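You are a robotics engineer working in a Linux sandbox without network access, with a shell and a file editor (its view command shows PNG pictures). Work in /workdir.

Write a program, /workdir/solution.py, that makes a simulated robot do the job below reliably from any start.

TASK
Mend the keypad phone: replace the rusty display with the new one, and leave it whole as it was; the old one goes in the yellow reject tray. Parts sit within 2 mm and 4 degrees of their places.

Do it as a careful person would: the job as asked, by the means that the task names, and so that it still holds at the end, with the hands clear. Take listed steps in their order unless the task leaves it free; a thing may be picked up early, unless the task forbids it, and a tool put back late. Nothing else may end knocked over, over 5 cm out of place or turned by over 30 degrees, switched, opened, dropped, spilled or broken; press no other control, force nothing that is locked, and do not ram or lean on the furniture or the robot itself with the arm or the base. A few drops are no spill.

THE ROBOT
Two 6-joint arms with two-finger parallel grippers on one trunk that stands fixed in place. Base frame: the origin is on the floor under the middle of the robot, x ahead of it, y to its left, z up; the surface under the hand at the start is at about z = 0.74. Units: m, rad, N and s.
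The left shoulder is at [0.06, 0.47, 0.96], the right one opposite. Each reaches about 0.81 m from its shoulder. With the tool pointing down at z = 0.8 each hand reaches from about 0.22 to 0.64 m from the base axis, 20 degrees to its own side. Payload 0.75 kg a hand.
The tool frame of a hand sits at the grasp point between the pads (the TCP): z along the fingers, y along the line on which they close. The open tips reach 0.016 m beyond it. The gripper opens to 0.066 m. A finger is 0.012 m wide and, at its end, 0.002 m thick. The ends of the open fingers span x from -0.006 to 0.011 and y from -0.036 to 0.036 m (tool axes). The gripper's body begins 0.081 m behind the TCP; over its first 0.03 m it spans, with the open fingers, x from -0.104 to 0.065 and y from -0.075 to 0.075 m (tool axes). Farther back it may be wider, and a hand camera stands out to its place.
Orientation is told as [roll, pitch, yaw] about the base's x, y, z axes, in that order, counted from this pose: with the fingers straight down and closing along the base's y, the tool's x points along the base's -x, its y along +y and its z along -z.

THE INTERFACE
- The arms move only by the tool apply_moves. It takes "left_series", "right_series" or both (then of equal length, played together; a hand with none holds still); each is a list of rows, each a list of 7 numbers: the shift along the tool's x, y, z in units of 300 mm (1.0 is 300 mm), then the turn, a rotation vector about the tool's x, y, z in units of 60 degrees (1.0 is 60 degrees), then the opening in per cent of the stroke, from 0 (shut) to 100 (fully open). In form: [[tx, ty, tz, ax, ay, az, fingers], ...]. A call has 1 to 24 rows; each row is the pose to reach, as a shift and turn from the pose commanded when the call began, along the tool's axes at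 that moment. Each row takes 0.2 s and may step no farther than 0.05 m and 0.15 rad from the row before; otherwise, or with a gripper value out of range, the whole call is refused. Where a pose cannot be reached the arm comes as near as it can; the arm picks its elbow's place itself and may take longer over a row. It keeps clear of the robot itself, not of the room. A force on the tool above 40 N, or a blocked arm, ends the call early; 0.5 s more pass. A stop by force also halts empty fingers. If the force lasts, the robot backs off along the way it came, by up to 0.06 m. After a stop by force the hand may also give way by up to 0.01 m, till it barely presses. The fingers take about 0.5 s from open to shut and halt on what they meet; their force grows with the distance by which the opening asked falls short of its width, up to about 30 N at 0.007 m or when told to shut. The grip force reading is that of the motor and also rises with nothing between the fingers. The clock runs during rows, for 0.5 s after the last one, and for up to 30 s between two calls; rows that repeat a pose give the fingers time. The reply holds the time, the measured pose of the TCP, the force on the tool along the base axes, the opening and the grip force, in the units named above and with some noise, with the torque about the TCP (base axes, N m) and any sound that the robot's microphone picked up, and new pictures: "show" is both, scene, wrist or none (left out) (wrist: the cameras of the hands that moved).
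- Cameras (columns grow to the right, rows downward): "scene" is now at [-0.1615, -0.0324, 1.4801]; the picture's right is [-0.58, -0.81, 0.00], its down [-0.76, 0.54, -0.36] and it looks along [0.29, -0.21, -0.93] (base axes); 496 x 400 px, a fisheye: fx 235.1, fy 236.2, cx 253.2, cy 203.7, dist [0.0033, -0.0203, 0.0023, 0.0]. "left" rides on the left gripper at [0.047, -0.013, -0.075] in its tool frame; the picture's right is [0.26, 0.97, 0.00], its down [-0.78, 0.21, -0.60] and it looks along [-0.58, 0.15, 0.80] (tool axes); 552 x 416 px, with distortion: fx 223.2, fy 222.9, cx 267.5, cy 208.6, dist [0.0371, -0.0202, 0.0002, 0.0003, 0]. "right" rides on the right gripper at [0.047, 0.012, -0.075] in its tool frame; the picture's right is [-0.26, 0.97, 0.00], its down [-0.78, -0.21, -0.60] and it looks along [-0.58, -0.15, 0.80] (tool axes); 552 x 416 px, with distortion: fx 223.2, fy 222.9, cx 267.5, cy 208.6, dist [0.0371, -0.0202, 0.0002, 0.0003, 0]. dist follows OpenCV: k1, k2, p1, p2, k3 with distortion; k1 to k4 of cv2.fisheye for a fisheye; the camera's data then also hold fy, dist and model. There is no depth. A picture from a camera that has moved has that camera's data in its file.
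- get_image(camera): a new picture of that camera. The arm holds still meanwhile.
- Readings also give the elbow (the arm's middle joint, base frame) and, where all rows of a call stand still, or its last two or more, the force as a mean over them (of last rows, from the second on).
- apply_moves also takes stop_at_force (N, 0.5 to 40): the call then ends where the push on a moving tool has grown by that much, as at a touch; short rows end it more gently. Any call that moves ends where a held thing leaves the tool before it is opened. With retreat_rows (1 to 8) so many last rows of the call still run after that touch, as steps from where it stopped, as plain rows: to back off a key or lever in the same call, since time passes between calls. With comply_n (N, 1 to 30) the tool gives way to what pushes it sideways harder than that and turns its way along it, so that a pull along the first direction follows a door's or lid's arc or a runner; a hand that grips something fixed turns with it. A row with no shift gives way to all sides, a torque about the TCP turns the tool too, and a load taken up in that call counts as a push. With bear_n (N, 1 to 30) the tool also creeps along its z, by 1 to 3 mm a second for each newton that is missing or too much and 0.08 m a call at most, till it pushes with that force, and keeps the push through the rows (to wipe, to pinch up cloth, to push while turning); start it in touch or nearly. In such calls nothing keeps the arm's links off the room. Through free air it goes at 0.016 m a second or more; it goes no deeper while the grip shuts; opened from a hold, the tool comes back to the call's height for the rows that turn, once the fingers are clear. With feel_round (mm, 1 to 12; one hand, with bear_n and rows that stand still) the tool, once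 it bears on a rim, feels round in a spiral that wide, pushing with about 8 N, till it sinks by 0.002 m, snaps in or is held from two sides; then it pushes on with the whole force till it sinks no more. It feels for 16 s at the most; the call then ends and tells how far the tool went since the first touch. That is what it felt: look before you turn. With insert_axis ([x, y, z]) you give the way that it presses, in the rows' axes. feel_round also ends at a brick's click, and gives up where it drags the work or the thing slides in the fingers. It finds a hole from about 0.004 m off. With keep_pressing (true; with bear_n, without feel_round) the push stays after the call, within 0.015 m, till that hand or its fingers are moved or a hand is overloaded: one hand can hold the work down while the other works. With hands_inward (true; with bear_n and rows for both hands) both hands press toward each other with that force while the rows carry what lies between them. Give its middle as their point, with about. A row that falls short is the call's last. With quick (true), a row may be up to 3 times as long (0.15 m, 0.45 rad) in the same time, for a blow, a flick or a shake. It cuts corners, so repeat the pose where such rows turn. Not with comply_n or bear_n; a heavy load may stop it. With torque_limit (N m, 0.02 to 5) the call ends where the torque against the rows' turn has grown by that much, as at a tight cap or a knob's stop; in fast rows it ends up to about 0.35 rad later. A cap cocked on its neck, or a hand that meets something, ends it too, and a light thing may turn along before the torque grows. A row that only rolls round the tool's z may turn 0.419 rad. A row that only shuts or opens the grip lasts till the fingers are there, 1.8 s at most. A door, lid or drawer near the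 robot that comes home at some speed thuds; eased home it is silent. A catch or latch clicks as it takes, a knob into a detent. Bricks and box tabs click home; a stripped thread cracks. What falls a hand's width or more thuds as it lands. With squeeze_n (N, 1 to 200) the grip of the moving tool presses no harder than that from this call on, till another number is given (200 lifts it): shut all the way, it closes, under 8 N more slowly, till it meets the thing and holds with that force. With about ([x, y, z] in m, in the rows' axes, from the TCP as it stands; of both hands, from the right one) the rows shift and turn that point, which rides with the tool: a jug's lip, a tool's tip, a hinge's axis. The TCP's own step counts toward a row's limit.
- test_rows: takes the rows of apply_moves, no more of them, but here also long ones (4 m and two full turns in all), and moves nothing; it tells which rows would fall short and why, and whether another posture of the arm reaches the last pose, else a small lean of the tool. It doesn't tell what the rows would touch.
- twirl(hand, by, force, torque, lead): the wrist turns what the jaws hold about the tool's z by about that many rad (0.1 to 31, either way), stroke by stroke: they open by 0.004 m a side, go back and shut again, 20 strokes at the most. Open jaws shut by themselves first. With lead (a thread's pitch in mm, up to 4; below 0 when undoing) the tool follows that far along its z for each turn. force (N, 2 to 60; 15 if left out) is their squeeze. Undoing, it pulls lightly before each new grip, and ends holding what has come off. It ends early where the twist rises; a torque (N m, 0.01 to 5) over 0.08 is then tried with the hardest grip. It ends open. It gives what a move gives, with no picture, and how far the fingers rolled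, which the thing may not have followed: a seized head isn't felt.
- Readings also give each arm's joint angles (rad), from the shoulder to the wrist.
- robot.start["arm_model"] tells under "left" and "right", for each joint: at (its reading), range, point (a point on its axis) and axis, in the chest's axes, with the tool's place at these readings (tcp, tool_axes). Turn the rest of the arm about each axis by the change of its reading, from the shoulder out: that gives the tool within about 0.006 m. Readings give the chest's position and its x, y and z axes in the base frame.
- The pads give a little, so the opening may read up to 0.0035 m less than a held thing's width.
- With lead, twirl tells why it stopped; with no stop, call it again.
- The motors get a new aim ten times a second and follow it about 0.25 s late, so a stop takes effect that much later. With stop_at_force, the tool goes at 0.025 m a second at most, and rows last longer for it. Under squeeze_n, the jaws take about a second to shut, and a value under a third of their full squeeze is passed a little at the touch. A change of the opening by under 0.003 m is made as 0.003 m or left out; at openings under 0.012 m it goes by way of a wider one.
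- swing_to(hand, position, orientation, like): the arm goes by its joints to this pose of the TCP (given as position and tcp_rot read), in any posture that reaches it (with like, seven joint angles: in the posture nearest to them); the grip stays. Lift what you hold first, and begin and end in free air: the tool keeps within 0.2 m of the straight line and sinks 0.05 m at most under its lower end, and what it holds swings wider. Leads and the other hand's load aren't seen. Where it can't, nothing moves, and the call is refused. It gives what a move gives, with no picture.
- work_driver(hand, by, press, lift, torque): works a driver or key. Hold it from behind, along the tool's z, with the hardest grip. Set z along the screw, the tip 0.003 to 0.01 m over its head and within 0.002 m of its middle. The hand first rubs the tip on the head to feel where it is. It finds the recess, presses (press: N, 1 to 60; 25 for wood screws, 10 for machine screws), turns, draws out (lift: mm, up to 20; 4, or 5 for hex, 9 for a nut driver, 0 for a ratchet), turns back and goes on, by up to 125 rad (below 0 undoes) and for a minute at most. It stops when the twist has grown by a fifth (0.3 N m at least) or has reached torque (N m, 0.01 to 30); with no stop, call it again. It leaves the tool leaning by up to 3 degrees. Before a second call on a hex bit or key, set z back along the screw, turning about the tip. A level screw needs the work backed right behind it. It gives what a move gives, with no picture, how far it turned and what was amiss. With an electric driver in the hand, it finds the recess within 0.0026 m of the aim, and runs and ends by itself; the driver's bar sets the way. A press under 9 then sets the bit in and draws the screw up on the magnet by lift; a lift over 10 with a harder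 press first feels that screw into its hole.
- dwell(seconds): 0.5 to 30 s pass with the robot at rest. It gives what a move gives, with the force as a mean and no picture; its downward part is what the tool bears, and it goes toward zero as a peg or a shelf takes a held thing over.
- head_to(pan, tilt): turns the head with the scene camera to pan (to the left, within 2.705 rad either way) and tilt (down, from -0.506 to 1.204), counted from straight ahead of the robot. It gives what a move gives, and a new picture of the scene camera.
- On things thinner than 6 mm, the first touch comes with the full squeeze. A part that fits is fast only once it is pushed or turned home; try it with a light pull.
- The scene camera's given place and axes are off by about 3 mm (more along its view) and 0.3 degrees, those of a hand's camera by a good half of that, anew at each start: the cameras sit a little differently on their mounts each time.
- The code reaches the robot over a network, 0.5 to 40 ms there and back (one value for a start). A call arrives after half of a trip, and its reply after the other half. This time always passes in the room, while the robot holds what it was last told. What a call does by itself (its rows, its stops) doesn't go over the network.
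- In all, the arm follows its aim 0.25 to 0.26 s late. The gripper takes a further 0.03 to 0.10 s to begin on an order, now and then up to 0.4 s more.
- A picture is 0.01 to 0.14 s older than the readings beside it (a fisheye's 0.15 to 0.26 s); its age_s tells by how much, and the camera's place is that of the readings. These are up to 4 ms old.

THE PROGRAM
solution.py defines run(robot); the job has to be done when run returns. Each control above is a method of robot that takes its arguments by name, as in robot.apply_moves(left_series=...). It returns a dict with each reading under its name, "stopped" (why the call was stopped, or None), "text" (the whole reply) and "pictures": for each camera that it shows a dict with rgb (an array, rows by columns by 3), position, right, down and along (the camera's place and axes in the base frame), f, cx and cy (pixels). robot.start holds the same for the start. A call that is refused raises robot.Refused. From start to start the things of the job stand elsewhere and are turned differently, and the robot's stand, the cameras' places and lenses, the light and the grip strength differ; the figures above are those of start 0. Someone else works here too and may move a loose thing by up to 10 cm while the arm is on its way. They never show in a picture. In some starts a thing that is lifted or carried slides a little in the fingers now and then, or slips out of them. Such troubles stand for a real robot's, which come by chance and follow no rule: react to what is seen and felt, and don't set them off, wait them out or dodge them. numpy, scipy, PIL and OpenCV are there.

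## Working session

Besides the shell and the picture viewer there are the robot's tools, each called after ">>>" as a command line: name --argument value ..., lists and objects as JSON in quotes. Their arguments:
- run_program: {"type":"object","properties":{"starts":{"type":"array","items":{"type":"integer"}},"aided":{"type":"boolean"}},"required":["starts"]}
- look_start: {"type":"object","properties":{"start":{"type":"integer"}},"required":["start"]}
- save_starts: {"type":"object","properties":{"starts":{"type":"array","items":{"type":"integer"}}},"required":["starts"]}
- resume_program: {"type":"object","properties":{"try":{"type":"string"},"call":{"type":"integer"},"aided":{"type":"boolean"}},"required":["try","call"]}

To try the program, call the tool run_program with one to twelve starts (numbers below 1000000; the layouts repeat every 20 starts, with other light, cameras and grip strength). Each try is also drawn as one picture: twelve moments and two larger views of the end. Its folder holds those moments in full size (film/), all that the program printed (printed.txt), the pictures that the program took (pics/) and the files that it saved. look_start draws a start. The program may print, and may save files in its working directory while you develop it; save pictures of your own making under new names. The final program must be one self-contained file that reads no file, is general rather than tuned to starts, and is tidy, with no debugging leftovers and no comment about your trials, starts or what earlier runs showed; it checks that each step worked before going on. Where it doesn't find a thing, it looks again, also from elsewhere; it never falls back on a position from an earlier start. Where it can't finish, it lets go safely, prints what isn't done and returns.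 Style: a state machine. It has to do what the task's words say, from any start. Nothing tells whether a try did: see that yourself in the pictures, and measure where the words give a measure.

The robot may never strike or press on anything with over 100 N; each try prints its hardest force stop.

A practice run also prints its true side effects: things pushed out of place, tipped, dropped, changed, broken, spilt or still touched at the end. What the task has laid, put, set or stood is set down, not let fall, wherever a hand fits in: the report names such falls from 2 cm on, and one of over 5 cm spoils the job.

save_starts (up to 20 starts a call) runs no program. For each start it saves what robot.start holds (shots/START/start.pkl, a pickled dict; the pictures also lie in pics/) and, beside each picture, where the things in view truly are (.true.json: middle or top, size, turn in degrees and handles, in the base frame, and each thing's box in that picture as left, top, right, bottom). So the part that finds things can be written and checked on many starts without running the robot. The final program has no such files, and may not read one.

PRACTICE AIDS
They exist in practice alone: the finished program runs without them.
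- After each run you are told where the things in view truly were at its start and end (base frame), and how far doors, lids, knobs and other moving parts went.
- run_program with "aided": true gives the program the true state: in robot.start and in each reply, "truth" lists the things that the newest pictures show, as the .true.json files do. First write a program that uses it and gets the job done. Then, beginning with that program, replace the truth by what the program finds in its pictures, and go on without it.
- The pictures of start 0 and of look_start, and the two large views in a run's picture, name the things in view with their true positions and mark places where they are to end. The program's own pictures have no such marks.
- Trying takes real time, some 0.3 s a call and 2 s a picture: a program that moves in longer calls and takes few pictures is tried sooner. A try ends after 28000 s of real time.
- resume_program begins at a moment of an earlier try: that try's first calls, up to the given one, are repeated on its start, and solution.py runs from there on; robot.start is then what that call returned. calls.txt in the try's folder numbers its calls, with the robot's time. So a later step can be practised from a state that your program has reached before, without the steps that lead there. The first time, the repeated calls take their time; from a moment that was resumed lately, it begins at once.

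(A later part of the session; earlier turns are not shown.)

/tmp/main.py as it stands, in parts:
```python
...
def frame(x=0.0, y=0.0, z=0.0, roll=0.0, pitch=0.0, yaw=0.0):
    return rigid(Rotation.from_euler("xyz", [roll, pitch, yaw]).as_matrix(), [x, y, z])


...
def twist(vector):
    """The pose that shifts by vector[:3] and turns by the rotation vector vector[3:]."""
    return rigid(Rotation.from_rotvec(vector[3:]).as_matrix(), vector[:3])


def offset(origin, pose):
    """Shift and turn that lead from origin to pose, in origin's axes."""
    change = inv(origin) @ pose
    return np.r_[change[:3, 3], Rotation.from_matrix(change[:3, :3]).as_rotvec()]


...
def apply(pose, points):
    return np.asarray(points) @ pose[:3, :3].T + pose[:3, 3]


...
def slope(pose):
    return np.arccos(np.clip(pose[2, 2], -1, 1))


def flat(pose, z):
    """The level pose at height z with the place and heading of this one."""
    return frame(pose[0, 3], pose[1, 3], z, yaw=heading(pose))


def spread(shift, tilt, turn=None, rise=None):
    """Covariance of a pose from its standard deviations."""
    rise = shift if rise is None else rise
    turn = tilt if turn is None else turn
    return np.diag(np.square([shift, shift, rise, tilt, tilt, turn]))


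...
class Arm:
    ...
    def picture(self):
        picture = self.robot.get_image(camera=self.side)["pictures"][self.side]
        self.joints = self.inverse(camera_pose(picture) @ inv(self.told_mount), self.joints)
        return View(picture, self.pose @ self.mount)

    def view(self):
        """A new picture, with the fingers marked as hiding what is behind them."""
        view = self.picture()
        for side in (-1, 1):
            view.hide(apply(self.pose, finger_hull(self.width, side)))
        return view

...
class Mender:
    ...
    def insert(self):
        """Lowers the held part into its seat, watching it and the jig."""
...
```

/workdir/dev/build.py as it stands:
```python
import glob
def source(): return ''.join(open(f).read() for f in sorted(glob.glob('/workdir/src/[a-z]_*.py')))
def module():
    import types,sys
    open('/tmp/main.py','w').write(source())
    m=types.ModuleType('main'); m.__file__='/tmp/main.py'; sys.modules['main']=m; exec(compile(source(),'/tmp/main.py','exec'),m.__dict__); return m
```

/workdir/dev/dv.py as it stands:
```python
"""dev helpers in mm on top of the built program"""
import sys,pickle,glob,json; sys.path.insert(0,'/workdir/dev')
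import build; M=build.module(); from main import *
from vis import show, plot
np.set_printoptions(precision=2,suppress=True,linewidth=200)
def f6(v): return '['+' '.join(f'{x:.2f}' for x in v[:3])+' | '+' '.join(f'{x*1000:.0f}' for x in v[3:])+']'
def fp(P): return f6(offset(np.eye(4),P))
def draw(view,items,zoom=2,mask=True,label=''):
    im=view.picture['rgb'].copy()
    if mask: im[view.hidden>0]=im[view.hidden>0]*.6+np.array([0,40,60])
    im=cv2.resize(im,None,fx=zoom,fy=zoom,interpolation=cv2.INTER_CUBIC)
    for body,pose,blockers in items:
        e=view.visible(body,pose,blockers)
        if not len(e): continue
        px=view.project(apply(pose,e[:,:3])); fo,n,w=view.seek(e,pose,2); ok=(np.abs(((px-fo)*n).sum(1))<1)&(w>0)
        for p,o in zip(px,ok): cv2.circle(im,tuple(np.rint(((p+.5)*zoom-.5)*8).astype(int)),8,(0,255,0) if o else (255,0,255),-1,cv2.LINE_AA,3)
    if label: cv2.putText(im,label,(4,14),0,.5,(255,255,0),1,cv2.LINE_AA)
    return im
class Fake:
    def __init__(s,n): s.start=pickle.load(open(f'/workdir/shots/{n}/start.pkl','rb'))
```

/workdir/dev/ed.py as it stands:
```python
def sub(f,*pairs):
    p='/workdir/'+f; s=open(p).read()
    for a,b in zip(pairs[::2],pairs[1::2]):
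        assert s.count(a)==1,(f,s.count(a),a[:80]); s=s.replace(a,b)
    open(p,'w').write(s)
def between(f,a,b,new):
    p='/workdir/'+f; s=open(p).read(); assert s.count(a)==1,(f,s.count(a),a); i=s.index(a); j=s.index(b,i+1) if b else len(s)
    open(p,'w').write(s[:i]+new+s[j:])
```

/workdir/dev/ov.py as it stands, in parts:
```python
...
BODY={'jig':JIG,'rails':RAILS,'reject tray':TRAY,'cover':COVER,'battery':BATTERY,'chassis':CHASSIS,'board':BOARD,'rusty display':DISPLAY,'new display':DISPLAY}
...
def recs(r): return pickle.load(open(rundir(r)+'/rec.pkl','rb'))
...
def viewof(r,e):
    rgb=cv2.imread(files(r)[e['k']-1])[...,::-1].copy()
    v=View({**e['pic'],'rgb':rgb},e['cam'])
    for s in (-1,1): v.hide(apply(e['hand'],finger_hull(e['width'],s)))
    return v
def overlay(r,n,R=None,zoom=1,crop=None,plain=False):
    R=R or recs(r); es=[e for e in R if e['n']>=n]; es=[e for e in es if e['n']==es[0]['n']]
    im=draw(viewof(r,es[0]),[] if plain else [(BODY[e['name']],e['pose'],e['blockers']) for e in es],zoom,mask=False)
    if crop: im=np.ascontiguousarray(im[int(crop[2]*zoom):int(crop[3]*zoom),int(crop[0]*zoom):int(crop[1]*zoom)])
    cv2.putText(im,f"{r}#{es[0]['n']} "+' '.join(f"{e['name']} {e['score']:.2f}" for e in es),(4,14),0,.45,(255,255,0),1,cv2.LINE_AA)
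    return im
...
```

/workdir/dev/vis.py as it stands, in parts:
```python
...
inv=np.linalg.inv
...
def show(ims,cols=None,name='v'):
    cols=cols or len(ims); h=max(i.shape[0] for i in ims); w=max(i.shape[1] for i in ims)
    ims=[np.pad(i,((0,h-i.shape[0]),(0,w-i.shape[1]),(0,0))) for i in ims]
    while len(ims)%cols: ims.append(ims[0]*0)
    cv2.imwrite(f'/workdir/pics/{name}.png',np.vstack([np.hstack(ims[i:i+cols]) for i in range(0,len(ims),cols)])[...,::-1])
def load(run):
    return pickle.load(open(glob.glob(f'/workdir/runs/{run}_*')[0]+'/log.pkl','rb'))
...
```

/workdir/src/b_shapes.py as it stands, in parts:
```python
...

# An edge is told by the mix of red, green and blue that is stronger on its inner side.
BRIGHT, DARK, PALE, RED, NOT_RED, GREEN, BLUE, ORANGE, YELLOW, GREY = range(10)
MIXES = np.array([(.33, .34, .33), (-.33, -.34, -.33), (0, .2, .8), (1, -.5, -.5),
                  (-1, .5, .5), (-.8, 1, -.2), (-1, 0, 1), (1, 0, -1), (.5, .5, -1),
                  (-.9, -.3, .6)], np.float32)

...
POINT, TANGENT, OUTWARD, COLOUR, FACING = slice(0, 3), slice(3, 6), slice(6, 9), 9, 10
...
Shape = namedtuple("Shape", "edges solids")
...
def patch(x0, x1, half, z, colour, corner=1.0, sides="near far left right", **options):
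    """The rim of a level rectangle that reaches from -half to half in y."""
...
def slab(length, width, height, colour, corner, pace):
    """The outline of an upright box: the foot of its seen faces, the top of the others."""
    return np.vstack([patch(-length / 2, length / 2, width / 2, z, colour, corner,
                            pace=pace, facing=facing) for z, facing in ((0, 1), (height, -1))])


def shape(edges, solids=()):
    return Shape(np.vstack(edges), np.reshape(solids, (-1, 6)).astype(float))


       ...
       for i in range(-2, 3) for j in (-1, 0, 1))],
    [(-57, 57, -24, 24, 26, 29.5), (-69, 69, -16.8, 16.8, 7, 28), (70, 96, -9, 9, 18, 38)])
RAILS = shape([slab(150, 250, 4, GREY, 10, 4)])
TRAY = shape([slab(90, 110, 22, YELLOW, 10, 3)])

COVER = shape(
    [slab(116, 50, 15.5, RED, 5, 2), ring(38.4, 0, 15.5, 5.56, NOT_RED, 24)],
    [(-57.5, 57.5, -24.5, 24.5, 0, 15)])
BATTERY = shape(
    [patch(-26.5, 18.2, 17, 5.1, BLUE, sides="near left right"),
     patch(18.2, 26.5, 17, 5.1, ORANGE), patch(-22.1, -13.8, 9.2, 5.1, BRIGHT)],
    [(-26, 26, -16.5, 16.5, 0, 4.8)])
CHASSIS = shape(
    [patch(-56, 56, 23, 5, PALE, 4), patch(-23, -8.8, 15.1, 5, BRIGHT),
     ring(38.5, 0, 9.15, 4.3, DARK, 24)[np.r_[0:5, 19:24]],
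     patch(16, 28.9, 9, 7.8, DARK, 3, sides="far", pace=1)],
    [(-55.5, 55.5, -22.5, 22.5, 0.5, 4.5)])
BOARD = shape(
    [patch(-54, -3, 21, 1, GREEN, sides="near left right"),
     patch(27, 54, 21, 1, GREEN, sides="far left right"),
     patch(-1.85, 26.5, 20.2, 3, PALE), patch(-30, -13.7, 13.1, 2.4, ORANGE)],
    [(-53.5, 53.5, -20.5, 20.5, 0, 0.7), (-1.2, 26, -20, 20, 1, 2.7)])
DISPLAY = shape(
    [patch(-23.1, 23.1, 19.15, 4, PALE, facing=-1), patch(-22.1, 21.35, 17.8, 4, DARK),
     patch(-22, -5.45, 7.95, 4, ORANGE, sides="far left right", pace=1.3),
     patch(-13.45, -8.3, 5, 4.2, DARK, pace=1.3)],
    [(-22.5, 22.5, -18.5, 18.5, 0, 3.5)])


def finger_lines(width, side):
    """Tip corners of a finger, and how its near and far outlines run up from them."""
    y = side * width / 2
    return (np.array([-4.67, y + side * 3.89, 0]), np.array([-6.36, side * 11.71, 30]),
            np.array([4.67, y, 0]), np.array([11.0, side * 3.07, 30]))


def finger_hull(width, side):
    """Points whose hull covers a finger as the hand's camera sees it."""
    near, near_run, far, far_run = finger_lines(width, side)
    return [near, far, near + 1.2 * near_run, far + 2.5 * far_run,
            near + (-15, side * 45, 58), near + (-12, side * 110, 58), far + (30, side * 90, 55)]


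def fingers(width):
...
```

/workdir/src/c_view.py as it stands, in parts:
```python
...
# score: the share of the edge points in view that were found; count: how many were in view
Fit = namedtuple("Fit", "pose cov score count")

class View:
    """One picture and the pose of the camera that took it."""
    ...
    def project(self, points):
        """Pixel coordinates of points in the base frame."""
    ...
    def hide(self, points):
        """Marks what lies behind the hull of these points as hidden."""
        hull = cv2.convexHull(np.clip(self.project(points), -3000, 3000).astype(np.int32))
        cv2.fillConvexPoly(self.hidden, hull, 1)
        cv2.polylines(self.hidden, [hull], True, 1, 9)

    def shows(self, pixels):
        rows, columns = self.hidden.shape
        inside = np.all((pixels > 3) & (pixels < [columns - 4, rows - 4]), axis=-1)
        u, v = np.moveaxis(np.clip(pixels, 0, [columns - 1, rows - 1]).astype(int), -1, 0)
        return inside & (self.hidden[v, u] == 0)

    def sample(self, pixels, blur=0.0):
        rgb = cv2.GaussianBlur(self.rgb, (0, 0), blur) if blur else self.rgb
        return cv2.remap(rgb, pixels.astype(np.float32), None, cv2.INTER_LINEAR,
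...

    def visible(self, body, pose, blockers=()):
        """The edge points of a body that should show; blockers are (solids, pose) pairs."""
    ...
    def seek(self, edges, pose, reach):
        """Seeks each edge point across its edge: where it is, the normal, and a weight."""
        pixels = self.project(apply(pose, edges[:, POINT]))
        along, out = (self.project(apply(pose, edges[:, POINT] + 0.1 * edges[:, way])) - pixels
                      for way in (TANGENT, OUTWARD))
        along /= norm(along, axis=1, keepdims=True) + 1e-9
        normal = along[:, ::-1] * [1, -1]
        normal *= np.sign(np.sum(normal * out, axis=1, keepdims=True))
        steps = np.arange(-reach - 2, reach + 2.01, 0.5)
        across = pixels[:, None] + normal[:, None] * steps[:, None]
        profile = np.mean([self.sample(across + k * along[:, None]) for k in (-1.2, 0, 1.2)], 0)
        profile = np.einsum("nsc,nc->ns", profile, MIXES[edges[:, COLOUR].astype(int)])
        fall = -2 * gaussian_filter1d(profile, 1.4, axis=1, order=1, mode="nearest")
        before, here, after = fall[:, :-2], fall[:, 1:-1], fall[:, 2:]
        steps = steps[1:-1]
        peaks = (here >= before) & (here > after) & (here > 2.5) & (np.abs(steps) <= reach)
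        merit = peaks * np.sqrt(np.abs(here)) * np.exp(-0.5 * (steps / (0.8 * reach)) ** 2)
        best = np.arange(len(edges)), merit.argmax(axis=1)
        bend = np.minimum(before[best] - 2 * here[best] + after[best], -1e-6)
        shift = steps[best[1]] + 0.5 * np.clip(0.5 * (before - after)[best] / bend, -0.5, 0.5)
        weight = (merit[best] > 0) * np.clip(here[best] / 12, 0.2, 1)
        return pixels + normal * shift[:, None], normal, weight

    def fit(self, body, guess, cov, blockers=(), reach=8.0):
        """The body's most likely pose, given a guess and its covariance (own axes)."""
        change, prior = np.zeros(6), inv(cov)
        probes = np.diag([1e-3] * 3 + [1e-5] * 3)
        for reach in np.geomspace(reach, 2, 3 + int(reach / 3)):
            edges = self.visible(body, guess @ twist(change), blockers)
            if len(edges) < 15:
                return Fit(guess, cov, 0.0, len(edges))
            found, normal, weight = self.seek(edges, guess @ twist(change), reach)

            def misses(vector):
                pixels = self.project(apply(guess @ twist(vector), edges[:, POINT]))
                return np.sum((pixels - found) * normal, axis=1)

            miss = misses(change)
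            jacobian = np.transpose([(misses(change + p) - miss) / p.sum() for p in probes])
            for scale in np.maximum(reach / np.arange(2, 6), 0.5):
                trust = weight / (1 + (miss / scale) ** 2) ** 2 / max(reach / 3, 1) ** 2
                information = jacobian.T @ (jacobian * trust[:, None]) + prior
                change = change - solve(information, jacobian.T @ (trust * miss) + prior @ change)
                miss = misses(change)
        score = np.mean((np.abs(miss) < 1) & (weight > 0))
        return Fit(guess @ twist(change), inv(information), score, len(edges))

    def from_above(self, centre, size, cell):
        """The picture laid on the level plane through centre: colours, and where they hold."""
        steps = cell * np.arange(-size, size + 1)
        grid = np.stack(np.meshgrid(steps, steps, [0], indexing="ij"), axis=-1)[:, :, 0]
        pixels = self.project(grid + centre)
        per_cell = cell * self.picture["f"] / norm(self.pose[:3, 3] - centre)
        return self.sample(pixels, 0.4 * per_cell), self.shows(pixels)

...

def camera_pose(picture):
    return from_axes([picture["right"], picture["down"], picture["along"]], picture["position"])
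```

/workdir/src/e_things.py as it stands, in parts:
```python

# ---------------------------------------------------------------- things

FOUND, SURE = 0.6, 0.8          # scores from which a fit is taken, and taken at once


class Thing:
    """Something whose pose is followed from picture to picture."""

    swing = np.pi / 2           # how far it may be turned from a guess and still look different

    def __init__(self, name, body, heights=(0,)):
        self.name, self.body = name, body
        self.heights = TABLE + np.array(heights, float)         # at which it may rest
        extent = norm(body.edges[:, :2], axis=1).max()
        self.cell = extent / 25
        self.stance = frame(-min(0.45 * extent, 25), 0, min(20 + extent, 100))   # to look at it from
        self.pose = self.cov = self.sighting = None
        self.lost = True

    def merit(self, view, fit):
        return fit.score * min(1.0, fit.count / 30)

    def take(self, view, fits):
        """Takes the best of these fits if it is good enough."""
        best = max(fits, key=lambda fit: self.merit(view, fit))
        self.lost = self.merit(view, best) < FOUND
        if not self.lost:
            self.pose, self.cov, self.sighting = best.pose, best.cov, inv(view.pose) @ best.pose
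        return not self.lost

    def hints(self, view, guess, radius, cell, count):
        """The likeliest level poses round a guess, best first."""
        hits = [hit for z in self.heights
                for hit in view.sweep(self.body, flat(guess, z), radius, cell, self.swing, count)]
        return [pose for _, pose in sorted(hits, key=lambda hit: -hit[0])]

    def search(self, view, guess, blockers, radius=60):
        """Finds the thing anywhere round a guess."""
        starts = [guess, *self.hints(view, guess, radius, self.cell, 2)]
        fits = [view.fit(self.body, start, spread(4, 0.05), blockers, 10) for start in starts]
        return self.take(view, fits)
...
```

View /workdir/pics/v.png

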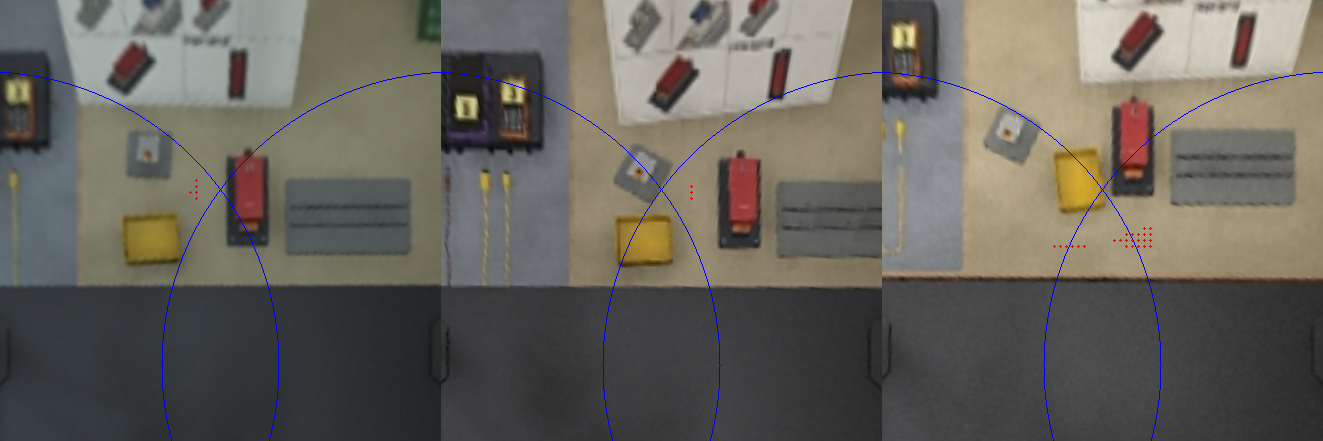

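```bash
cd /workdir; cp -r src /tmp/src_025; python3 - <<'E'
import sys; sys.path.insert(0,'dev')
from ed import *
sub('src/b_shapes.py',
'''    [(-57, 57, -24, 24, 26, 29.5), (-69, 69, -16.8, 16.8, 7, 28), (70, 96, -9, 9, 18, 38)])
RAILS = shape([slab(150, 250, 4, GREY, 10, 4)])
TRAY = shape([slab(90, 110, 22, YELLOW, 10, 3)])
''','''    [(-57, 57, -24, 24, 26, 29.5), (-69, 69, -16.8, 16.8, 7, 28), (70, 96, -9, 9, 18, 38),
     (-87, 87, -41, 41, 0.3, 6.2)])
RAILS = shape(
    [slab(150, 250, 4, GREY, 10, 4)],
    [(-74, 74, -124, 124, 0.3, 3.7), (-22, -14, -113, 113, 4, 15), (14, 22, -113, 113, 4, 15)])
TRAY = shape(
    [slab(90, 110, 22, YELLOW, 10, 3)],
    [(-44, 44, -54, 54, 0.5, 3.7), (-44, -42, -54, 54, 4, 21), (42, 44, -54, 54, 4, 21),
     (-44, 44, -54, -52, 4, 21), (-44, 44, 52, 54, 4, 21)])
''',
'''    [(-22.5, 22.5, -18.5, 18.5, 0, 3.5)])
''','''    [(-22.5, 22.5, -18.5, 18.5, 0, 3.5)])

# The same parts overturned; the frame of each is rolled over with it.
COVER_OVER = shape(
    [slab(116, 50, 15.5, RED, 5, 2), patch(-56.2, 56.2, 23.2, 15.5, DARK, 5)], COVER.solids)
BATTERY_OVER = shape([slab(53, 34, 5, BLUE, 1, 1.5)], BATTERY.solids)
CHASSIS_OVER = shape(
    [slab(112, 46, 5, PALE, 4, 2), patch(-54.8, 54.8, 21.8, 5, DARK, 4)], CHASSIS.solids)
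BOARD_OVER = shape([patch(-54, 54, 21, 3, GREEN)], [(-53.5, 53.5, -20.5, 20.5, 2, 2.7)])
DISPLAY_OVER = shape(
    [slab(46.2, 38.3, 4, PALE, 1, 2), patch(-21.6, 21.6, 17.6, 4, DARK)], DISPLAY.solids)
''')
sub('src/c_view.py','Fit = namedtuple("Fit", "pose cov score count")','Fit = namedtuple("Fit", "body pose cov score count")',
'Fit(guess, cov, 0.0, len(edges))','Fit(body, guess, cov, 0.0, len(edges))',
'Fit(guess @ twist(change), inv','Fit(body, guess @ twist(change), inv')
between('src/c_view.py','    def from_above(','def camera_pose','''    def laid_on(self, plane, size, cell):
        """The picture laid on a grid in this pose's x-y plane: colours, and where they hold."""
        steps = cell * np.arange(-size, size + 1)
        grid = np.stack(np.meshgrid(steps, steps, [0], indexing="ij"), axis=-1)[:, :, 0]
        pixels = self.project(apply(plane, grid))
        per_cell = cell * self.picture["f"] / norm((self.pose - plane)[:3, 3])
        return self.sample(pixels, 0.4 * per_cell), self.shows(pixels)

    def sweep(self, body, floor, tilt, radius, cell, swing, count):
        """Tries a tilted body at all places and headings on a floor; gives the best poses."""
        edges = body.edges[body.edges[:, FACING] <= 0]
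        edges = edges[::1 + len(edges) // 80]
        points = apply(tilt, [edges[:, POINT] + step for step in
                              (0, 0.1 * edges[:, TANGENT], 0.1 * edges[:, OUTWARD])])
        raised = frame(z=np.median(points[0, :, 2]))
        eye = apply(inv(floor @ raised), self.pose[:3, 3])
        extent = norm(edges[:, :2], axis=1).max()
        inner, margin = int(radius / cell), int(1.2 * extent / cell) + 2
        rgb, valid = self.laid_on(floor @ raised, inner + margin, cell)
        answers = {}
        for colour in set(edges[:, COLOUR]):
            fall = -np.array(np.gradient(rgb @ MIXES[int(colour)]))
            fall *= valid / (norm(fall, axis=0) + 3)
            for way in range(16):
                match = fall[0] * np.cos(way * np.pi / 8) + fall[1] * np.sin(way * np.pi / 8)
                match = np.maximum(match, 0).astype(np.float32) ** 3
                answers[colour, way] = match + cv2.dilate(match, np.ones((3, 3), np.uint8))
        pace = min(1.5 * cell / extent, 0.15)
        yaws = pace * np.arange(-int(swing / pace), int(swing / pace) + 1)
        size = 2 * inner + 1
        scores = np.zeros((len(yaws), size, size), np.float32)
        for score, yaw in zip(scores, yaws):
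            rays = apply(inv(raised) @ frame(yaw=yaw), points) - eye
            spots, along, out = eye[:2] - rays[..., :2] * eye[2] / rays[..., 2:]
            normal = (along - spots)[:, ::-1] * [1, -1]
            normal *= np.sign(np.sum(normal * (out - spots), axis=1, keepdims=True))
            ways = np.rint(np.arctan2(normal[:, 1], normal[:, 0]) * 8 / np.pi).astype(int) % 16
            cells = np.clip(np.rint(spots / cell).astype(int) + margin, 0, 2 * margin)
            for (i, j), colour, way in zip(cells, edges[:, COLOUR], ways):
                score += answers[colour, way][i:i + size, j:j + size]
        found, near = [], int(0.3 * extent / cell) + 1
        for _ in range(count):
            k, i, j = np.unravel_index(scores.argmax(), scores.shape)
            pose = floor @ frame(cell * (i - inner), cell * (j - inner), yaw=yaws[k]) @ tilt
            found.append((scores[k, i, j] / len(edges), body, pose))
            alike = np.cos(yaws - yaws[k]) > 0
            scores[alike, max(i - near, 0):i + near + 1, max(j - near, 0):j + near + 1] = 0
        return found


''')
open('src/e_things.py','w').write('''

# ---------------------------------------------------------------- things

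FOUND, SURE = 0.6, 0.8          # scores from which a fit is taken, and taken at once
LEVEL = np.eye(4)


class Thing:
    """Something whose pose is followed from picture to picture."""

    swing = np.pi / 2           # how far it may be turned from a guess and still look different
    doubt = spread(4, 0.05)     # of a pose that a sweep suggests

    def __init__(self, name, body):
        self.name, self.body = name, body
        extent = norm(body.edges[:, :2], axis=1).max()
        self.cell = extent / 25
        self.stance = frame(-min(0.45 * extent, 25), 0, min(20 + extent, 100))   # to look from
        self.pose = self.cov = self.sighting = None
        self.score = 0.0

    @property
    def lost(self):
        return self.score < FOUND

    def rank(self, view, fits):
        """The fits that may be the thing, the one that explains most edges first."""
        return sorted(fits, key=lambda fit: fit.count * (0.6 - fit.score))

    def take(self, view, fits):
        """Takes the best of these fits if it is good enough."""
        for fit in self.rank(view, [fit for fit in fits if fit.count >= 25 and fit.score >= FOUND]):
            self.body, self.pose, self.cov, self.score = fit[:4]
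            self.sighting = inv(view.pose) @ fit.pose
            return True
        self.score = 0.0
        return False

    def attitudes(self, guess):
        """How it may lie near a guess: groups of (body, floor, tilt), the likeliest first."""
        return [[(self.body, flat(guess, TABLE), LEVEL)]]

    def hints(self, view, group, radius, cell, count):
        """The likeliest bodies and poses for a group of attitudes, best first."""
        hits = [hit for attitude in group
                for hit in view.sweep(*attitude, radius, cell, self.swing, count)]
        return [hit[1:] for hit in sorted(hits, key=lambda hit: -hit[0])]

    def search(self, view, guess, blockers, radius=60, attitudes=None):
        """Finds the thing anywhere round a guess."""
        fits = [view.fit(self.body, guess, self.doubt, blockers, 10)]
        for group in attitudes or self.attitudes(guess):
            fits += [view.fit(body, pose, self.doubt, blockers, 10)
                     for body, pose in self.hints(view, group, radius, self.cell, 2)[:16]]
            if self.take(view, fits) and self.score > SURE:
                break
        return not self.lost

    def track(self, view, blockers):
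        """Finds the thing close to where it should be; one that is out of sight stays put."""
        if len(view.visible(self.body, self.pose, blockers)) < 30:
            return True
        moved = offset(self.sighting, inv(view.pose) @ self.pose)
        way = min(norm(moved[:3]) + 200 * norm(moved[3:]), 100)
        cov = self.cov + spread(0.15 + 0.03 * way, 0.002 + 0.0002 * way)
        fits = [view.fit(self.body, self.pose, cov, blockers, 3 + 0.07 * way)]
        if fits[0].score < SURE:
            others = [view.fit(self.body, self.pose @ frame(x, y, yaw=yaw), cov + spread(2, 0.04),
                               blockers)
                      for x, y, yaw in [(0, 0, 0), (4, 0, 0), (-4, 0, 0), (0, 3, 0), (0, -3, 0),
                                        (0, 0, 0.07), (0, 0, -0.07)]]
            fits += [fit for fit in others if fit.score > fits[0].score + 0.08]
        return self.take(view, fits)

    def relief(self, points):
        """How high the thing stands at the places of these points; the table's height beside it."""
        local, heights = apply(inv(self.pose), points), np.full(points.shape[:-1], TABLE)
        for x0, x1, y0, y1, _, top in self.body.solids:
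            over = np.all((local[..., :2] > (x0 - 1, y0 - 1)) & (local[..., :2] < (x1 + 1, y1 + 1)), -1)
            heights = np.maximum(heights, over * (points[..., 2] - local[..., 2] + top))
        return heights


class Part(Thing):
    """A part of the phone.

    faces: its shapes upright and overturned; size: length, width and height; seat: its x and
    z in the jig's frame; hold: x and z of the fingertips in its own frame; play: how much
    wider the fingers come over it; guide: how far over its seat it meets its first guide;
    slot: its x and y on the rails; snaps: whether it has to be pressed home.
    """

    swing = np.pi
    doubt = spread(4, 0.2, 0.05)

    def __init__(self, name, faces, size, seat, hold, play, guide=4, slot=None, snaps=False):
        super().__init__(name, faces[0])
        self.faces, self.size, self.hold, self.play = faces, np.array(size), hold, play
        self.guide, self.snaps = guide, snaps
        self.clear = TABLE + seat[1] + guide + 17       # the height at which it is carried
        self.seat, self.slot = frame(seat[0], 0, seat[1]), slot and frame(*slot, 15)
        self.corners = np.array(list(product((-0.5, 0.5), (-0.5, 0.5), (0,)))) * size
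        self.short = size[0] + play < STROKE            # the fingers can span its length

    @property
    def overturned(self):
        return self.body is self.faces[1]

    def roll_over(self):
        """Makes its other face the one that is followed."""
        self.body = self.faces[not self.overturned]
        self.pose = self.pose @ frame(z=self.size[2], roll=np.pi)

    def attitudes(self, guess):
        angles = (-1.25, -0.85, -0.45, 0.45, 0.85, 1.25)
        tilts = [frame(roll=angle) for angle in angles]
        tilts += [frame(pitch=angle) for angle in (angles if self.short else (-0.22, 0.22))]
        level = [(z, LEVEL) for z in (0, 15, self.seat[2, 3])]
        leaning = [(3 + apply(tilt, self.corners)[:, 2].max(), tilt) for tilt in tilts]
        return [[(body, flat(guess, TABLE + z), tilt) for z, tilt in group for body in self.faces]
                for group in (level, leaning)]

    def misfit(self, seat):
        """How far its corners are off this seat at most, sideways and upward."""
        shifts = apply(inv(seat) @ self.pose, self.corners) - self.corners
        return np.abs(shifts[:, :2]).max(), shifts[:, 2].max()

    def grasp(self, lean, x=None, yaw=0.0):
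        """The hand's pose in the part's frame, its wrist leaning back by so much."""
        return frame(yaw=yaw) @ frame(self.hold[0] if x is None else x, 0,
                                      self.hold[1] + 4.7 * abs(np.sin(lean)), pitch=-lean)

    def span(self, grasp):
        """Its width between the fingers."""
        return np.abs(grasp[:2, 1]).round() @ self.size[:2]

    def makeshifts(self):
        """Grasps all round it, each off its middle so that another hand has room beside."""
        places = (-9, 9) if self.short else (-10, 10, -32, 32)
        yaws = np.arange(0, 4, 1 if self.short else 2) * np.pi / 2
        return [self.grasp(lean, x, yaw)
                for lean, x, yaw in product((0, -0.25, 0.25, -0.5, 0.5), places, yaws)]


class Display(Part):
    def __init__(self, name, rusty):
        super().__init__(name, (DISPLAY, DISPLAY_OVER), (46, 38, 4), (21, 29), (0, 1.9), 7)
        self.rusty = rusty

    def spotted(self, view, pose):
        grid = np.stack(np.meshgrid(np.arange(-2, 19), np.arange(-14, 15), [4]), axis=-1)[:, :, 0]
        rgb = view.sample(view.project(apply(pose, grid))).reshape(-1, 3)
        return np.std((rgb[:, 0] - rgb[:, 1]) / (rgb.sum(axis=1) + 30)) > 0.02

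    def rank(self, view, fits):
        """Leaves out the fits at a place where the best one shows the other display's back."""
        kept, others = [], []
        for fit in super().rank(view, fits):
            if fit.body is DISPLAY and self.spotted(view, fit.pose) != self.rusty:
                others.append(fit.pose)
            elif all(norm((fit.pose - pose)[:3, 3]) > 20 for pose in others):
                kept.append(fit)
        return kept
''')
sub('dev/ov.py',"(BODY[e['name']],","(e.get('body',BODY[e['name']]),")
E
cat > /tmp/k.py <<'E'
import sys,time; sys.path.insert(0,'/workdir/dev')
from dv import *
P={'cover':Part("cover", (COVER,COVER_OVER), (116, 50, 15.5), (0, 29.7), (-18, 5), 11),'battery':Part("battery", (BATTERY,BATTERY_OVER), (53, 34, 5), (-16.05, 37.7), (0, 1.8), 8),'chassis':Part("chassis", (CHASSIS,CHASSIS_OVER), (112, 46, 5), (0, 32.7), (-12, 1.5), 9),'board':Part("board", (BOARD,BOARD_OVER), (108, 42, 3), (0, 33), (-10, -1.8), 6),'rusty display':Display('r',True)}
ims=[]
for run in ('026_start0','026_start2'):
  SH=pickle.load(open(f'/workdir/runs/{run}/sh.pkl','rb'))
  for i,e in enumerate(SH):
    v=View(e['pic'],e['cam'])
    for s in (-1,1): v.hide(apply(e['hand'],finger_hull(e['width'],s)))
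    p=P[e['name']]; g=e['back']@frame(z=-p.size[2]); t=time.time()
    ok=p.search(v,g,[],60,[[(b,g@frame(z=z),LEVEL) for z in (-15,0,15) for b in p.faces]])
    print(e['name'],ok,p.overturned,f'{p.score:.2f}',f6(offset(g,p.pose@frame(yaw=np.pi*(offset(g,p.pose)[5]**2>2)))) if ok else '',f'{time.time()-t:.1f}s')
    if i%3==1 and run[-1]=='0' and ok: ims.append(draw(v,[(p.body,p.pose,[])],1.6,mask=False)[20:540,200:680])
show(ims,3)
E
python3 /tmp/k.py
```

```text
cover True True 0.81 [27.91 -2.43 16.19 | 94 -92 -108] 0.4s
cover True False 0.86 [25.40 -3.08 14.47 | 35 -50 -105] 0.4s
cover True False 0.85 [24.18 -2.96 14.15 | 31 -52 -104] 0.4s
battery True True 0.99 [25.85 -2.36 16.22 | 4 -31 -105] 0.4s
battery True True 1.00 [24.87 -2.20 13.15 | 24 -50 -99] 0.4s
battery True True 0.99 [23.51 -2.31 12.91 | -2 -65 -100] 0.4s
chassis True True 0.64 [26.39 -2.44 15.70 | 37 -53 -107] 0.4s
chassis True True 0.68 [24.36 -2.34 12.77 | 60 -82 -104] 0.4s
chassis False True 0.00  0.5s
board True True 0.88 [26.78 -2.32 15.04 | 24 -53 -99] 0.4s
board True True 0.93 [24.56 -2.06 12.89 | 29 -72 -101] 0.4s
board True True 0.96 [23.10 -2.09 13.07 | -10 -57 -98] 0.4s
rusty display True True 0.94 [26.27 -2.32 16.09 | -47 -26 -122] 0.6s
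rusty display True True 0.92 [24.40 -1.96 14.10 | 0 -33 -104] 0.6s
rusty display True True 0.92 [23.06 -2.06 13.68 | 8 -42 -103] 0.6s
cover True True 0.84 [-17.14 0.78 2.44 | 37 48 -70] 0.4s
cover True True 0.88 [-13.79 1.51 1.44 | 77 66 -68] 0.4s
cover True True 0.96 [-12.29 1.33 1.42 | 57 59 -69] 0.4s
battery True True 1.00 [-15.92 1.99 -0.07 | 43 73 -67] 0.4s
battery True True 1.00 [-14.04 2.12 0.96 | 43 61 -69] 0.5s
battery True True 1.00 [-12.96 1.90 0.98 | 42 63 -71] 0.5s
chassis True True 0.84 [-14.93 1.09 0.12 | 19 56 -69] 0.4s
chassis True True 0.83 [-12.66 1.41 0.28 | 56 60 -74] 0.4s
chassis True True 0.78 [-12.23 1.13 1.39 | 49 59 -75] 0.4s
board True True 0.94 [-15.28 1.44 0.08 | 33 60 -63] 0.4s
board True True 0.92 [-12.46 1.54 0.92 | 46 63 -65] 0.4s
board True True 0.86 [-11.81 1.37 0.87 | 62 58 -69] 0.4s
rusty display True True 0.97 [-14.67 1.52 1.08 | 28 65 -67] 0.6s
rusty display True True 0.95 [-12.97 1.60 2.39 | 17 55 -72] 0.6s
rusty display True True 0.86 [-11.87 1.45 2.70 | 30 49 -71] 0.6s
```

View /workdir/pics/v.png

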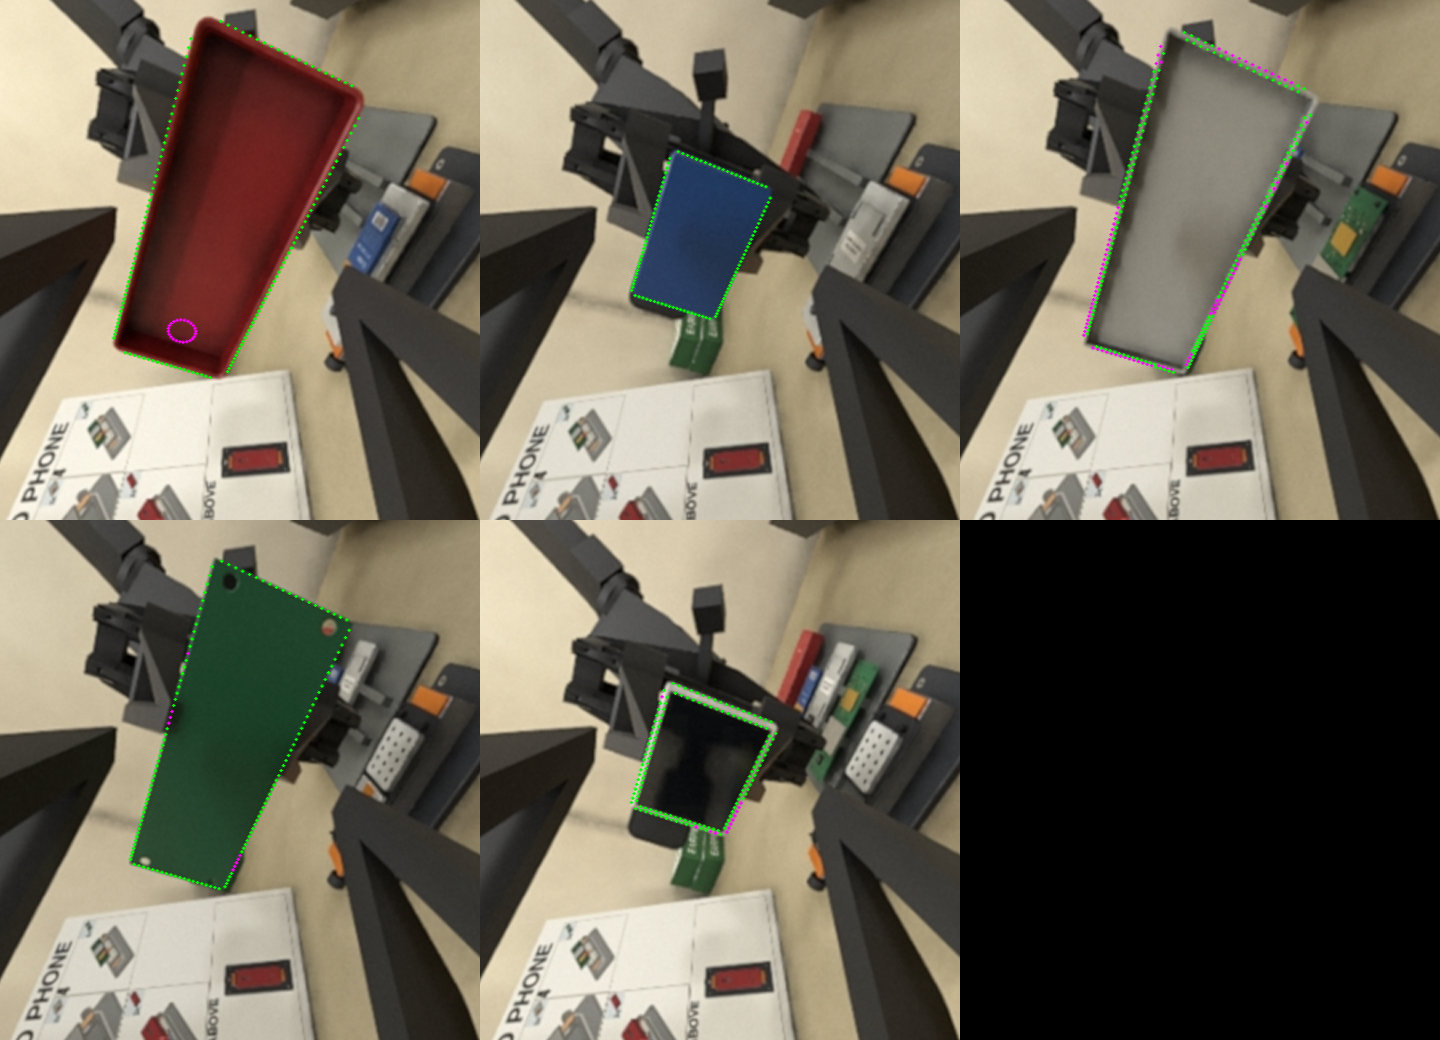

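```bash
cd /workdir; python3 - <<'E'
import sys; sys.path.insert(0,'dev')
from ed import *
sub('src/b_shapes.py','''# An edge is told by the mix of red, green and blue that is stronger on its inner side.
BRIGHT, DARK, PALE, RED, NOT_RED, GREEN, BLUE, ORANGE, YELLOW, GREY = range(10)''','''# An edge is told by the mix of red, green and blue that is stronger on its inner side.
# At an edge of the kind ANY, any change of colour will do.
BRIGHT, DARK, PALE, RED, NOT_RED, GREEN, BLUE, ORANGE, YELLOW, GREY, ANY = range(11)''',
'(-.9, -.3, .6)], np.float32)','(-.9, -.3, .6), (0, .2, .8)], np.float32)',
'slab(112, 46, 5, PALE, 4, 2)','slab(112, 46, 5, ANY, 4, 2)')
sub('src/c_view.py','''        profile = np.einsum("nsc,nc->ns", profile, MIXES[edges[:, COLOUR].astype(int)])
        fall = -2 * gaussian_filter1d(profile, 1.4, axis=1, order=1, mode="nearest")
''','''        fall = -2 * gaussian_filter1d(profile, 1.4, axis=1, order=1, mode="nearest")
        fall = np.where(edges[:, [COLOUR]] == ANY, norm(fall, axis=2) / np.sqrt(3),
                        np.einsum("nsc,nc->ns", fall, MIXES[edges[:, COLOUR].astype(int)]))
''','''                match = np.maximum(match, 0).astype(np.float32) ** 3
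''','''                match = np.maximum(match, -match * (colour == ANY)).astype(np.float32) ** 3
''')
E
cat > /tmp/k.py <<'E'
import sys,time; sys.path.insert(0,'/workdir/dev')
from dv import *
ims=[]
for run,o in (('026_start0',[25,-2.3,14,.025,-.05,-.1]),('026_start2',[-13.5,1.5,1,.04,.06,-.069])):
  SH=pickle.load(open(f'/workdir/runs/{run}/sh.pkl','rb'))
  for i,e in enumerate(SH):
    if e['name'] not in('cover','chassis') or i%3!=1: continue
    v=View(e['pic'],e['cam'])
    h,b=(15.5,shape([slab(116,50,15.5,RED,5,2)])) if e['name']=='cover' else (5,shape([patch(-56,56,23,5,PALE,4)]))
    g=e['back']@frame(z=-h)@twist(np.array(o)); f=v.fit(b,g,spread(2,.03),(),6); print(e['name'],f.score,f6(offset(g,f.pose)))
    G=np.stack(np.meshgrid(np.arange(-62,62,.2),np.arange(29,-29,-.2),[h]),-1)[:,:,0]
    im=np.clip(v.sample(v.project(apply(f.pose,G)))*1.3,0,255).astype(np.uint8)
    for x in (-58,-56,-54,54,56,58): im[100:110,int((x+62)/.2)]=(0,255,0)
    for y in (-25,-23,-21,21,23,25): im[int((29-y)/.2),200:210]=(0,255,0)
    ims.append(im)
show(ims,2)
E
python3 /tmp/k.py
```

```text
cover 1.0 [0.49 -0.73 0.47 | 8 1 -5]
chassis 0.49295774647887325 [-0.59 -0.07 -0.01 | -0 -13 -3]
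cover 1.0 [-0.39 -0.31 0.97 | 6 8 2]
chassis 0.7142857142857143 [1.02 0.01 0.21 | -9 4 -8]
```

View /workdir/pics/v.png

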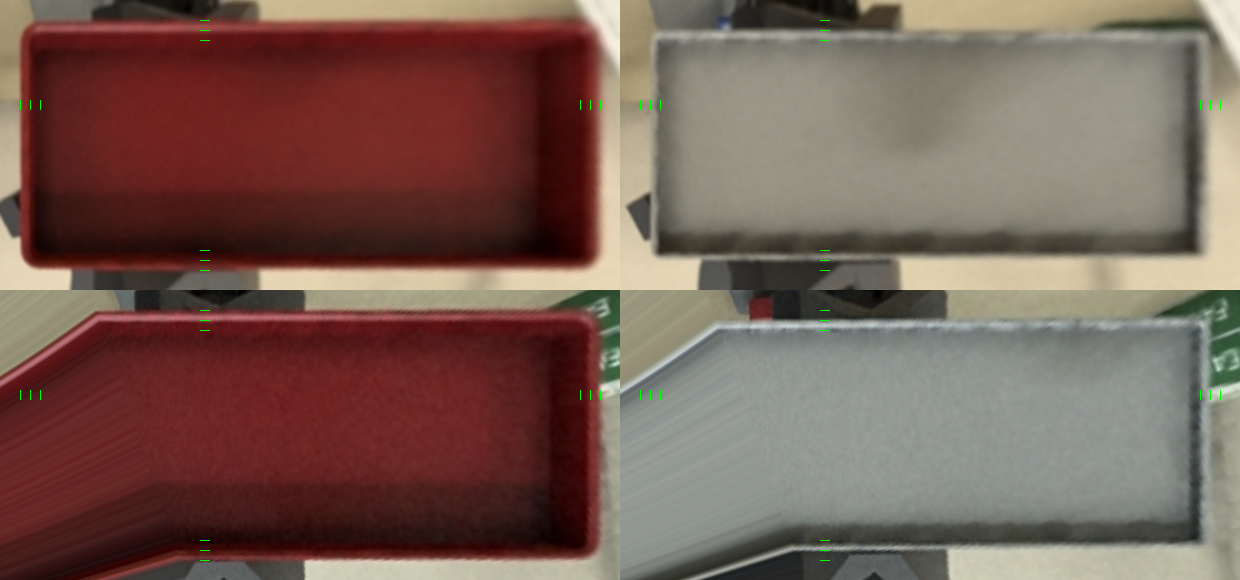

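```bash
cd /workdir; python3 - <<'E'
import sys; sys.path.insert(0,'dev')
from ed import *
between('src/b_shapes.py','# The same parts overturned','\n\ndef finger_lines','''# The same parts overturned, each with its frame rolled over. Their points are sparse, so
# that the upright shape explains more edges wherever its marks show.
COVER_OVER = shape([slab(116, 50, 15.5, RED, 5, 2.7)], COVER.solids)
BATTERY_OVER = shape([slab(53, 34, 5, BLUE, 1, 2)], BATTERY.solids)
CHASSIS_OVER = shape([slab(112, 46, 5, ANY, 4, 3)], CHASSIS.solids)
BOARD_OVER = shape([patch(-54, 54, 21, 3, GREEN, pace=2.5)], [(-53.5, 53.5, -20.5, 20.5, 2, 2.7)])
DISPLAY_OVER = shape(
    [slab(46.2, 38.3, 4, PALE, 1, 4), patch(-21.6, 21.6, 17.6, 4, DARK, pace=4)], DISPLAY.solids)
''')
sub('src/b_shapes.py','NOT_RED, 24)','NOT_RED, 40)')
E
cat > dev/parts.py <<'E'
from dv import *
def parts(): return {'cover':Part("cover", (COVER,COVER_OVER), (116, 50, 15.5), (0, 29.7), (-18, 5), 11),'battery':Part("battery", (BATTERY,BATTERY_OVER), (53, 34, 5), (-16.05, 37.7), (0, 1.8), 8),'chassis':Part("chassis", (CHASSIS,CHASSIS_OVER), (112, 46, 5), (0, 32.7), (-12, 1.5), 9),'board':Part("board", (BOARD,BOARD_OVER), (108, 42, 3), (0, 33), (-10, -1.8), 6),'rusty display':Display('r',True),'new display':Display('n',False)}
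E
cat > /tmp/k.py <<'E'
import sys,time; sys.path.insert(0,'/workdir/dev')
from ov import *; from parts import parts
from multiprocessing import Pool
def job(r):
    out=[]; P=parts(); R=recs(r)
    for e in R:
        if e['state']=='look' and e['name'] in P:
            p=P[e['name']]; p.body=p.faces[0]; v=viewof(r,e); t=time.time()
            ok=p.search(v,flat(e['pose'],e['pose'][2,3])@frame(3,-2,0,yaw=.05),[])
            out.append((r,e['n'],e['name'],e['ok'],e['score'],ok,p.overturned,p.score,offset(e['pose'],p.pose) if ok else np.zeros(6),slope(e['pose']),slope(p.pose) if ok else 0,time.time()-t))
    C=Shape(CHASSIS.edges.copy(),CHASSIS.solids); C.edges[C.edges[:,COLOUR]==PALE,COLOUR]=ANY
    d=[]
    for e in R:
        if e['name']=='chassis':
            v=viewof(r,e); a=v.fit(CHASSIS,e['pose'],spread(1,.01),(),4); b=v.fit(C,e['pose'],spread(1,.01),(),4); d.append(np.r_[offset(a.pose,b.pose)*[1,1,1,1e3,1e3,1e3],a.score,b.score])
    d=np.array(d); print(r,'ANY rim: mean',d.mean(0),'max',np.abs(d).max(0)[:6],'min',d.min(0)[6:])
    return out
with Pool(2) as pool: O=sum(pool.map(job,['25_1','25_2','25_3','25_4','25_6','25_7']),[])
for o in O:
    if o[3]!=o[5] or o[6] or norm(o[8][:3])>1.2 or norm(o[8][3:])>.03: print(*o[:4],f'{o[4]:.2f} -> {o[5]} over={o[6]} {o[7]:.2f}',f6(o[8]),f'slope {o[9]:.2f} {o[10]:.2f} {o[11]:.1f}s')
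print(len(O),np.mean([o[11] for o in O]))
E
python3 /tmp/k.py
```

```text
25_1 ANY rim: mean [-0.   -0.    0.01 -0.03  0.1  -0.01  1.    1.  ] max [0.02 0.01 0.04 0.48 0.39 0.22] min [0.91 0.94]
25_3 ANY rim: mean [-0.   -0.    0.01 -0.17  0.18 -0.09  0.96  0.95] max [0.01 0.02 0.02 0.33 0.63 0.58] min [0.8 0.8]
25_6 ANY rim: mean [-0.   -0.    0.   -0.07  0.07 -0.01  1.    1.  ] max [0.01 0.   0.01 0.39 0.32 0.09] min [0.98 0.98]
25_2 ANY rim: mean [-0.   -0.    0.    0.01  0.12 -0.03  1.    1.  ] max [0.01 0.02 0.02 0.59 0.37 0.46] min [0.95 0.97]
25_4 ANY rim: mean [-0.   -0.    0.    0.02  0.04 -0.02  1.    1.  ] max [0.01 0.01 0.01 0.43 0.24 0.3 ] min [0.97 0.98]
25_7 ANY rim: mean [-0.    0.    0.   -0.03  0.01 -0.01  1.    1.  ] max [0.01 0.   0.02 0.24 0.29 0.09] min [0.96 0.98]
25_3 163 rusty display False 0.33 -> True over=True 0.83 [-1.69 4.42 -22.99 | 43 167 1569] slope 0.01 0.15 2.4s
25_3 167 rusty display False 0.42 -> True over=True 1.00 [-3.49 7.49 -31.06 | 0 22 1576] slope 0.02 0.03 0.6s
25_3 172 rusty display True 0.66 -> False over=False 0.00 [0.00 0.00 0.00 | 0 0 0] slope 0.05 0.00 2.5s
25_4 474 battery True 0.97 -> True over=False 0.98 [0.14 -0.53 -0.55 | -98 -3 -7] slope 0.07 0.17 0.4s
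25_4 476 battery True 0.92 -> True over=False 0.97 [-0.27 -0.57 0.59 | -138 9 -13] slope 0.08 0.22 0.4s
25_4 489 battery True 0.93 -> True over=False 0.98 [0.20 -0.46 -0.56 | -114 -0 -8] slope 0.07 0.18 0.5s
25_7 209 new display True 1.00 -> True over=False 1.00 [1.05 0.41 -1.95 | 25 -22 -4] slope 0.04 0.02 0.6s
133 0.5095213427579492
```

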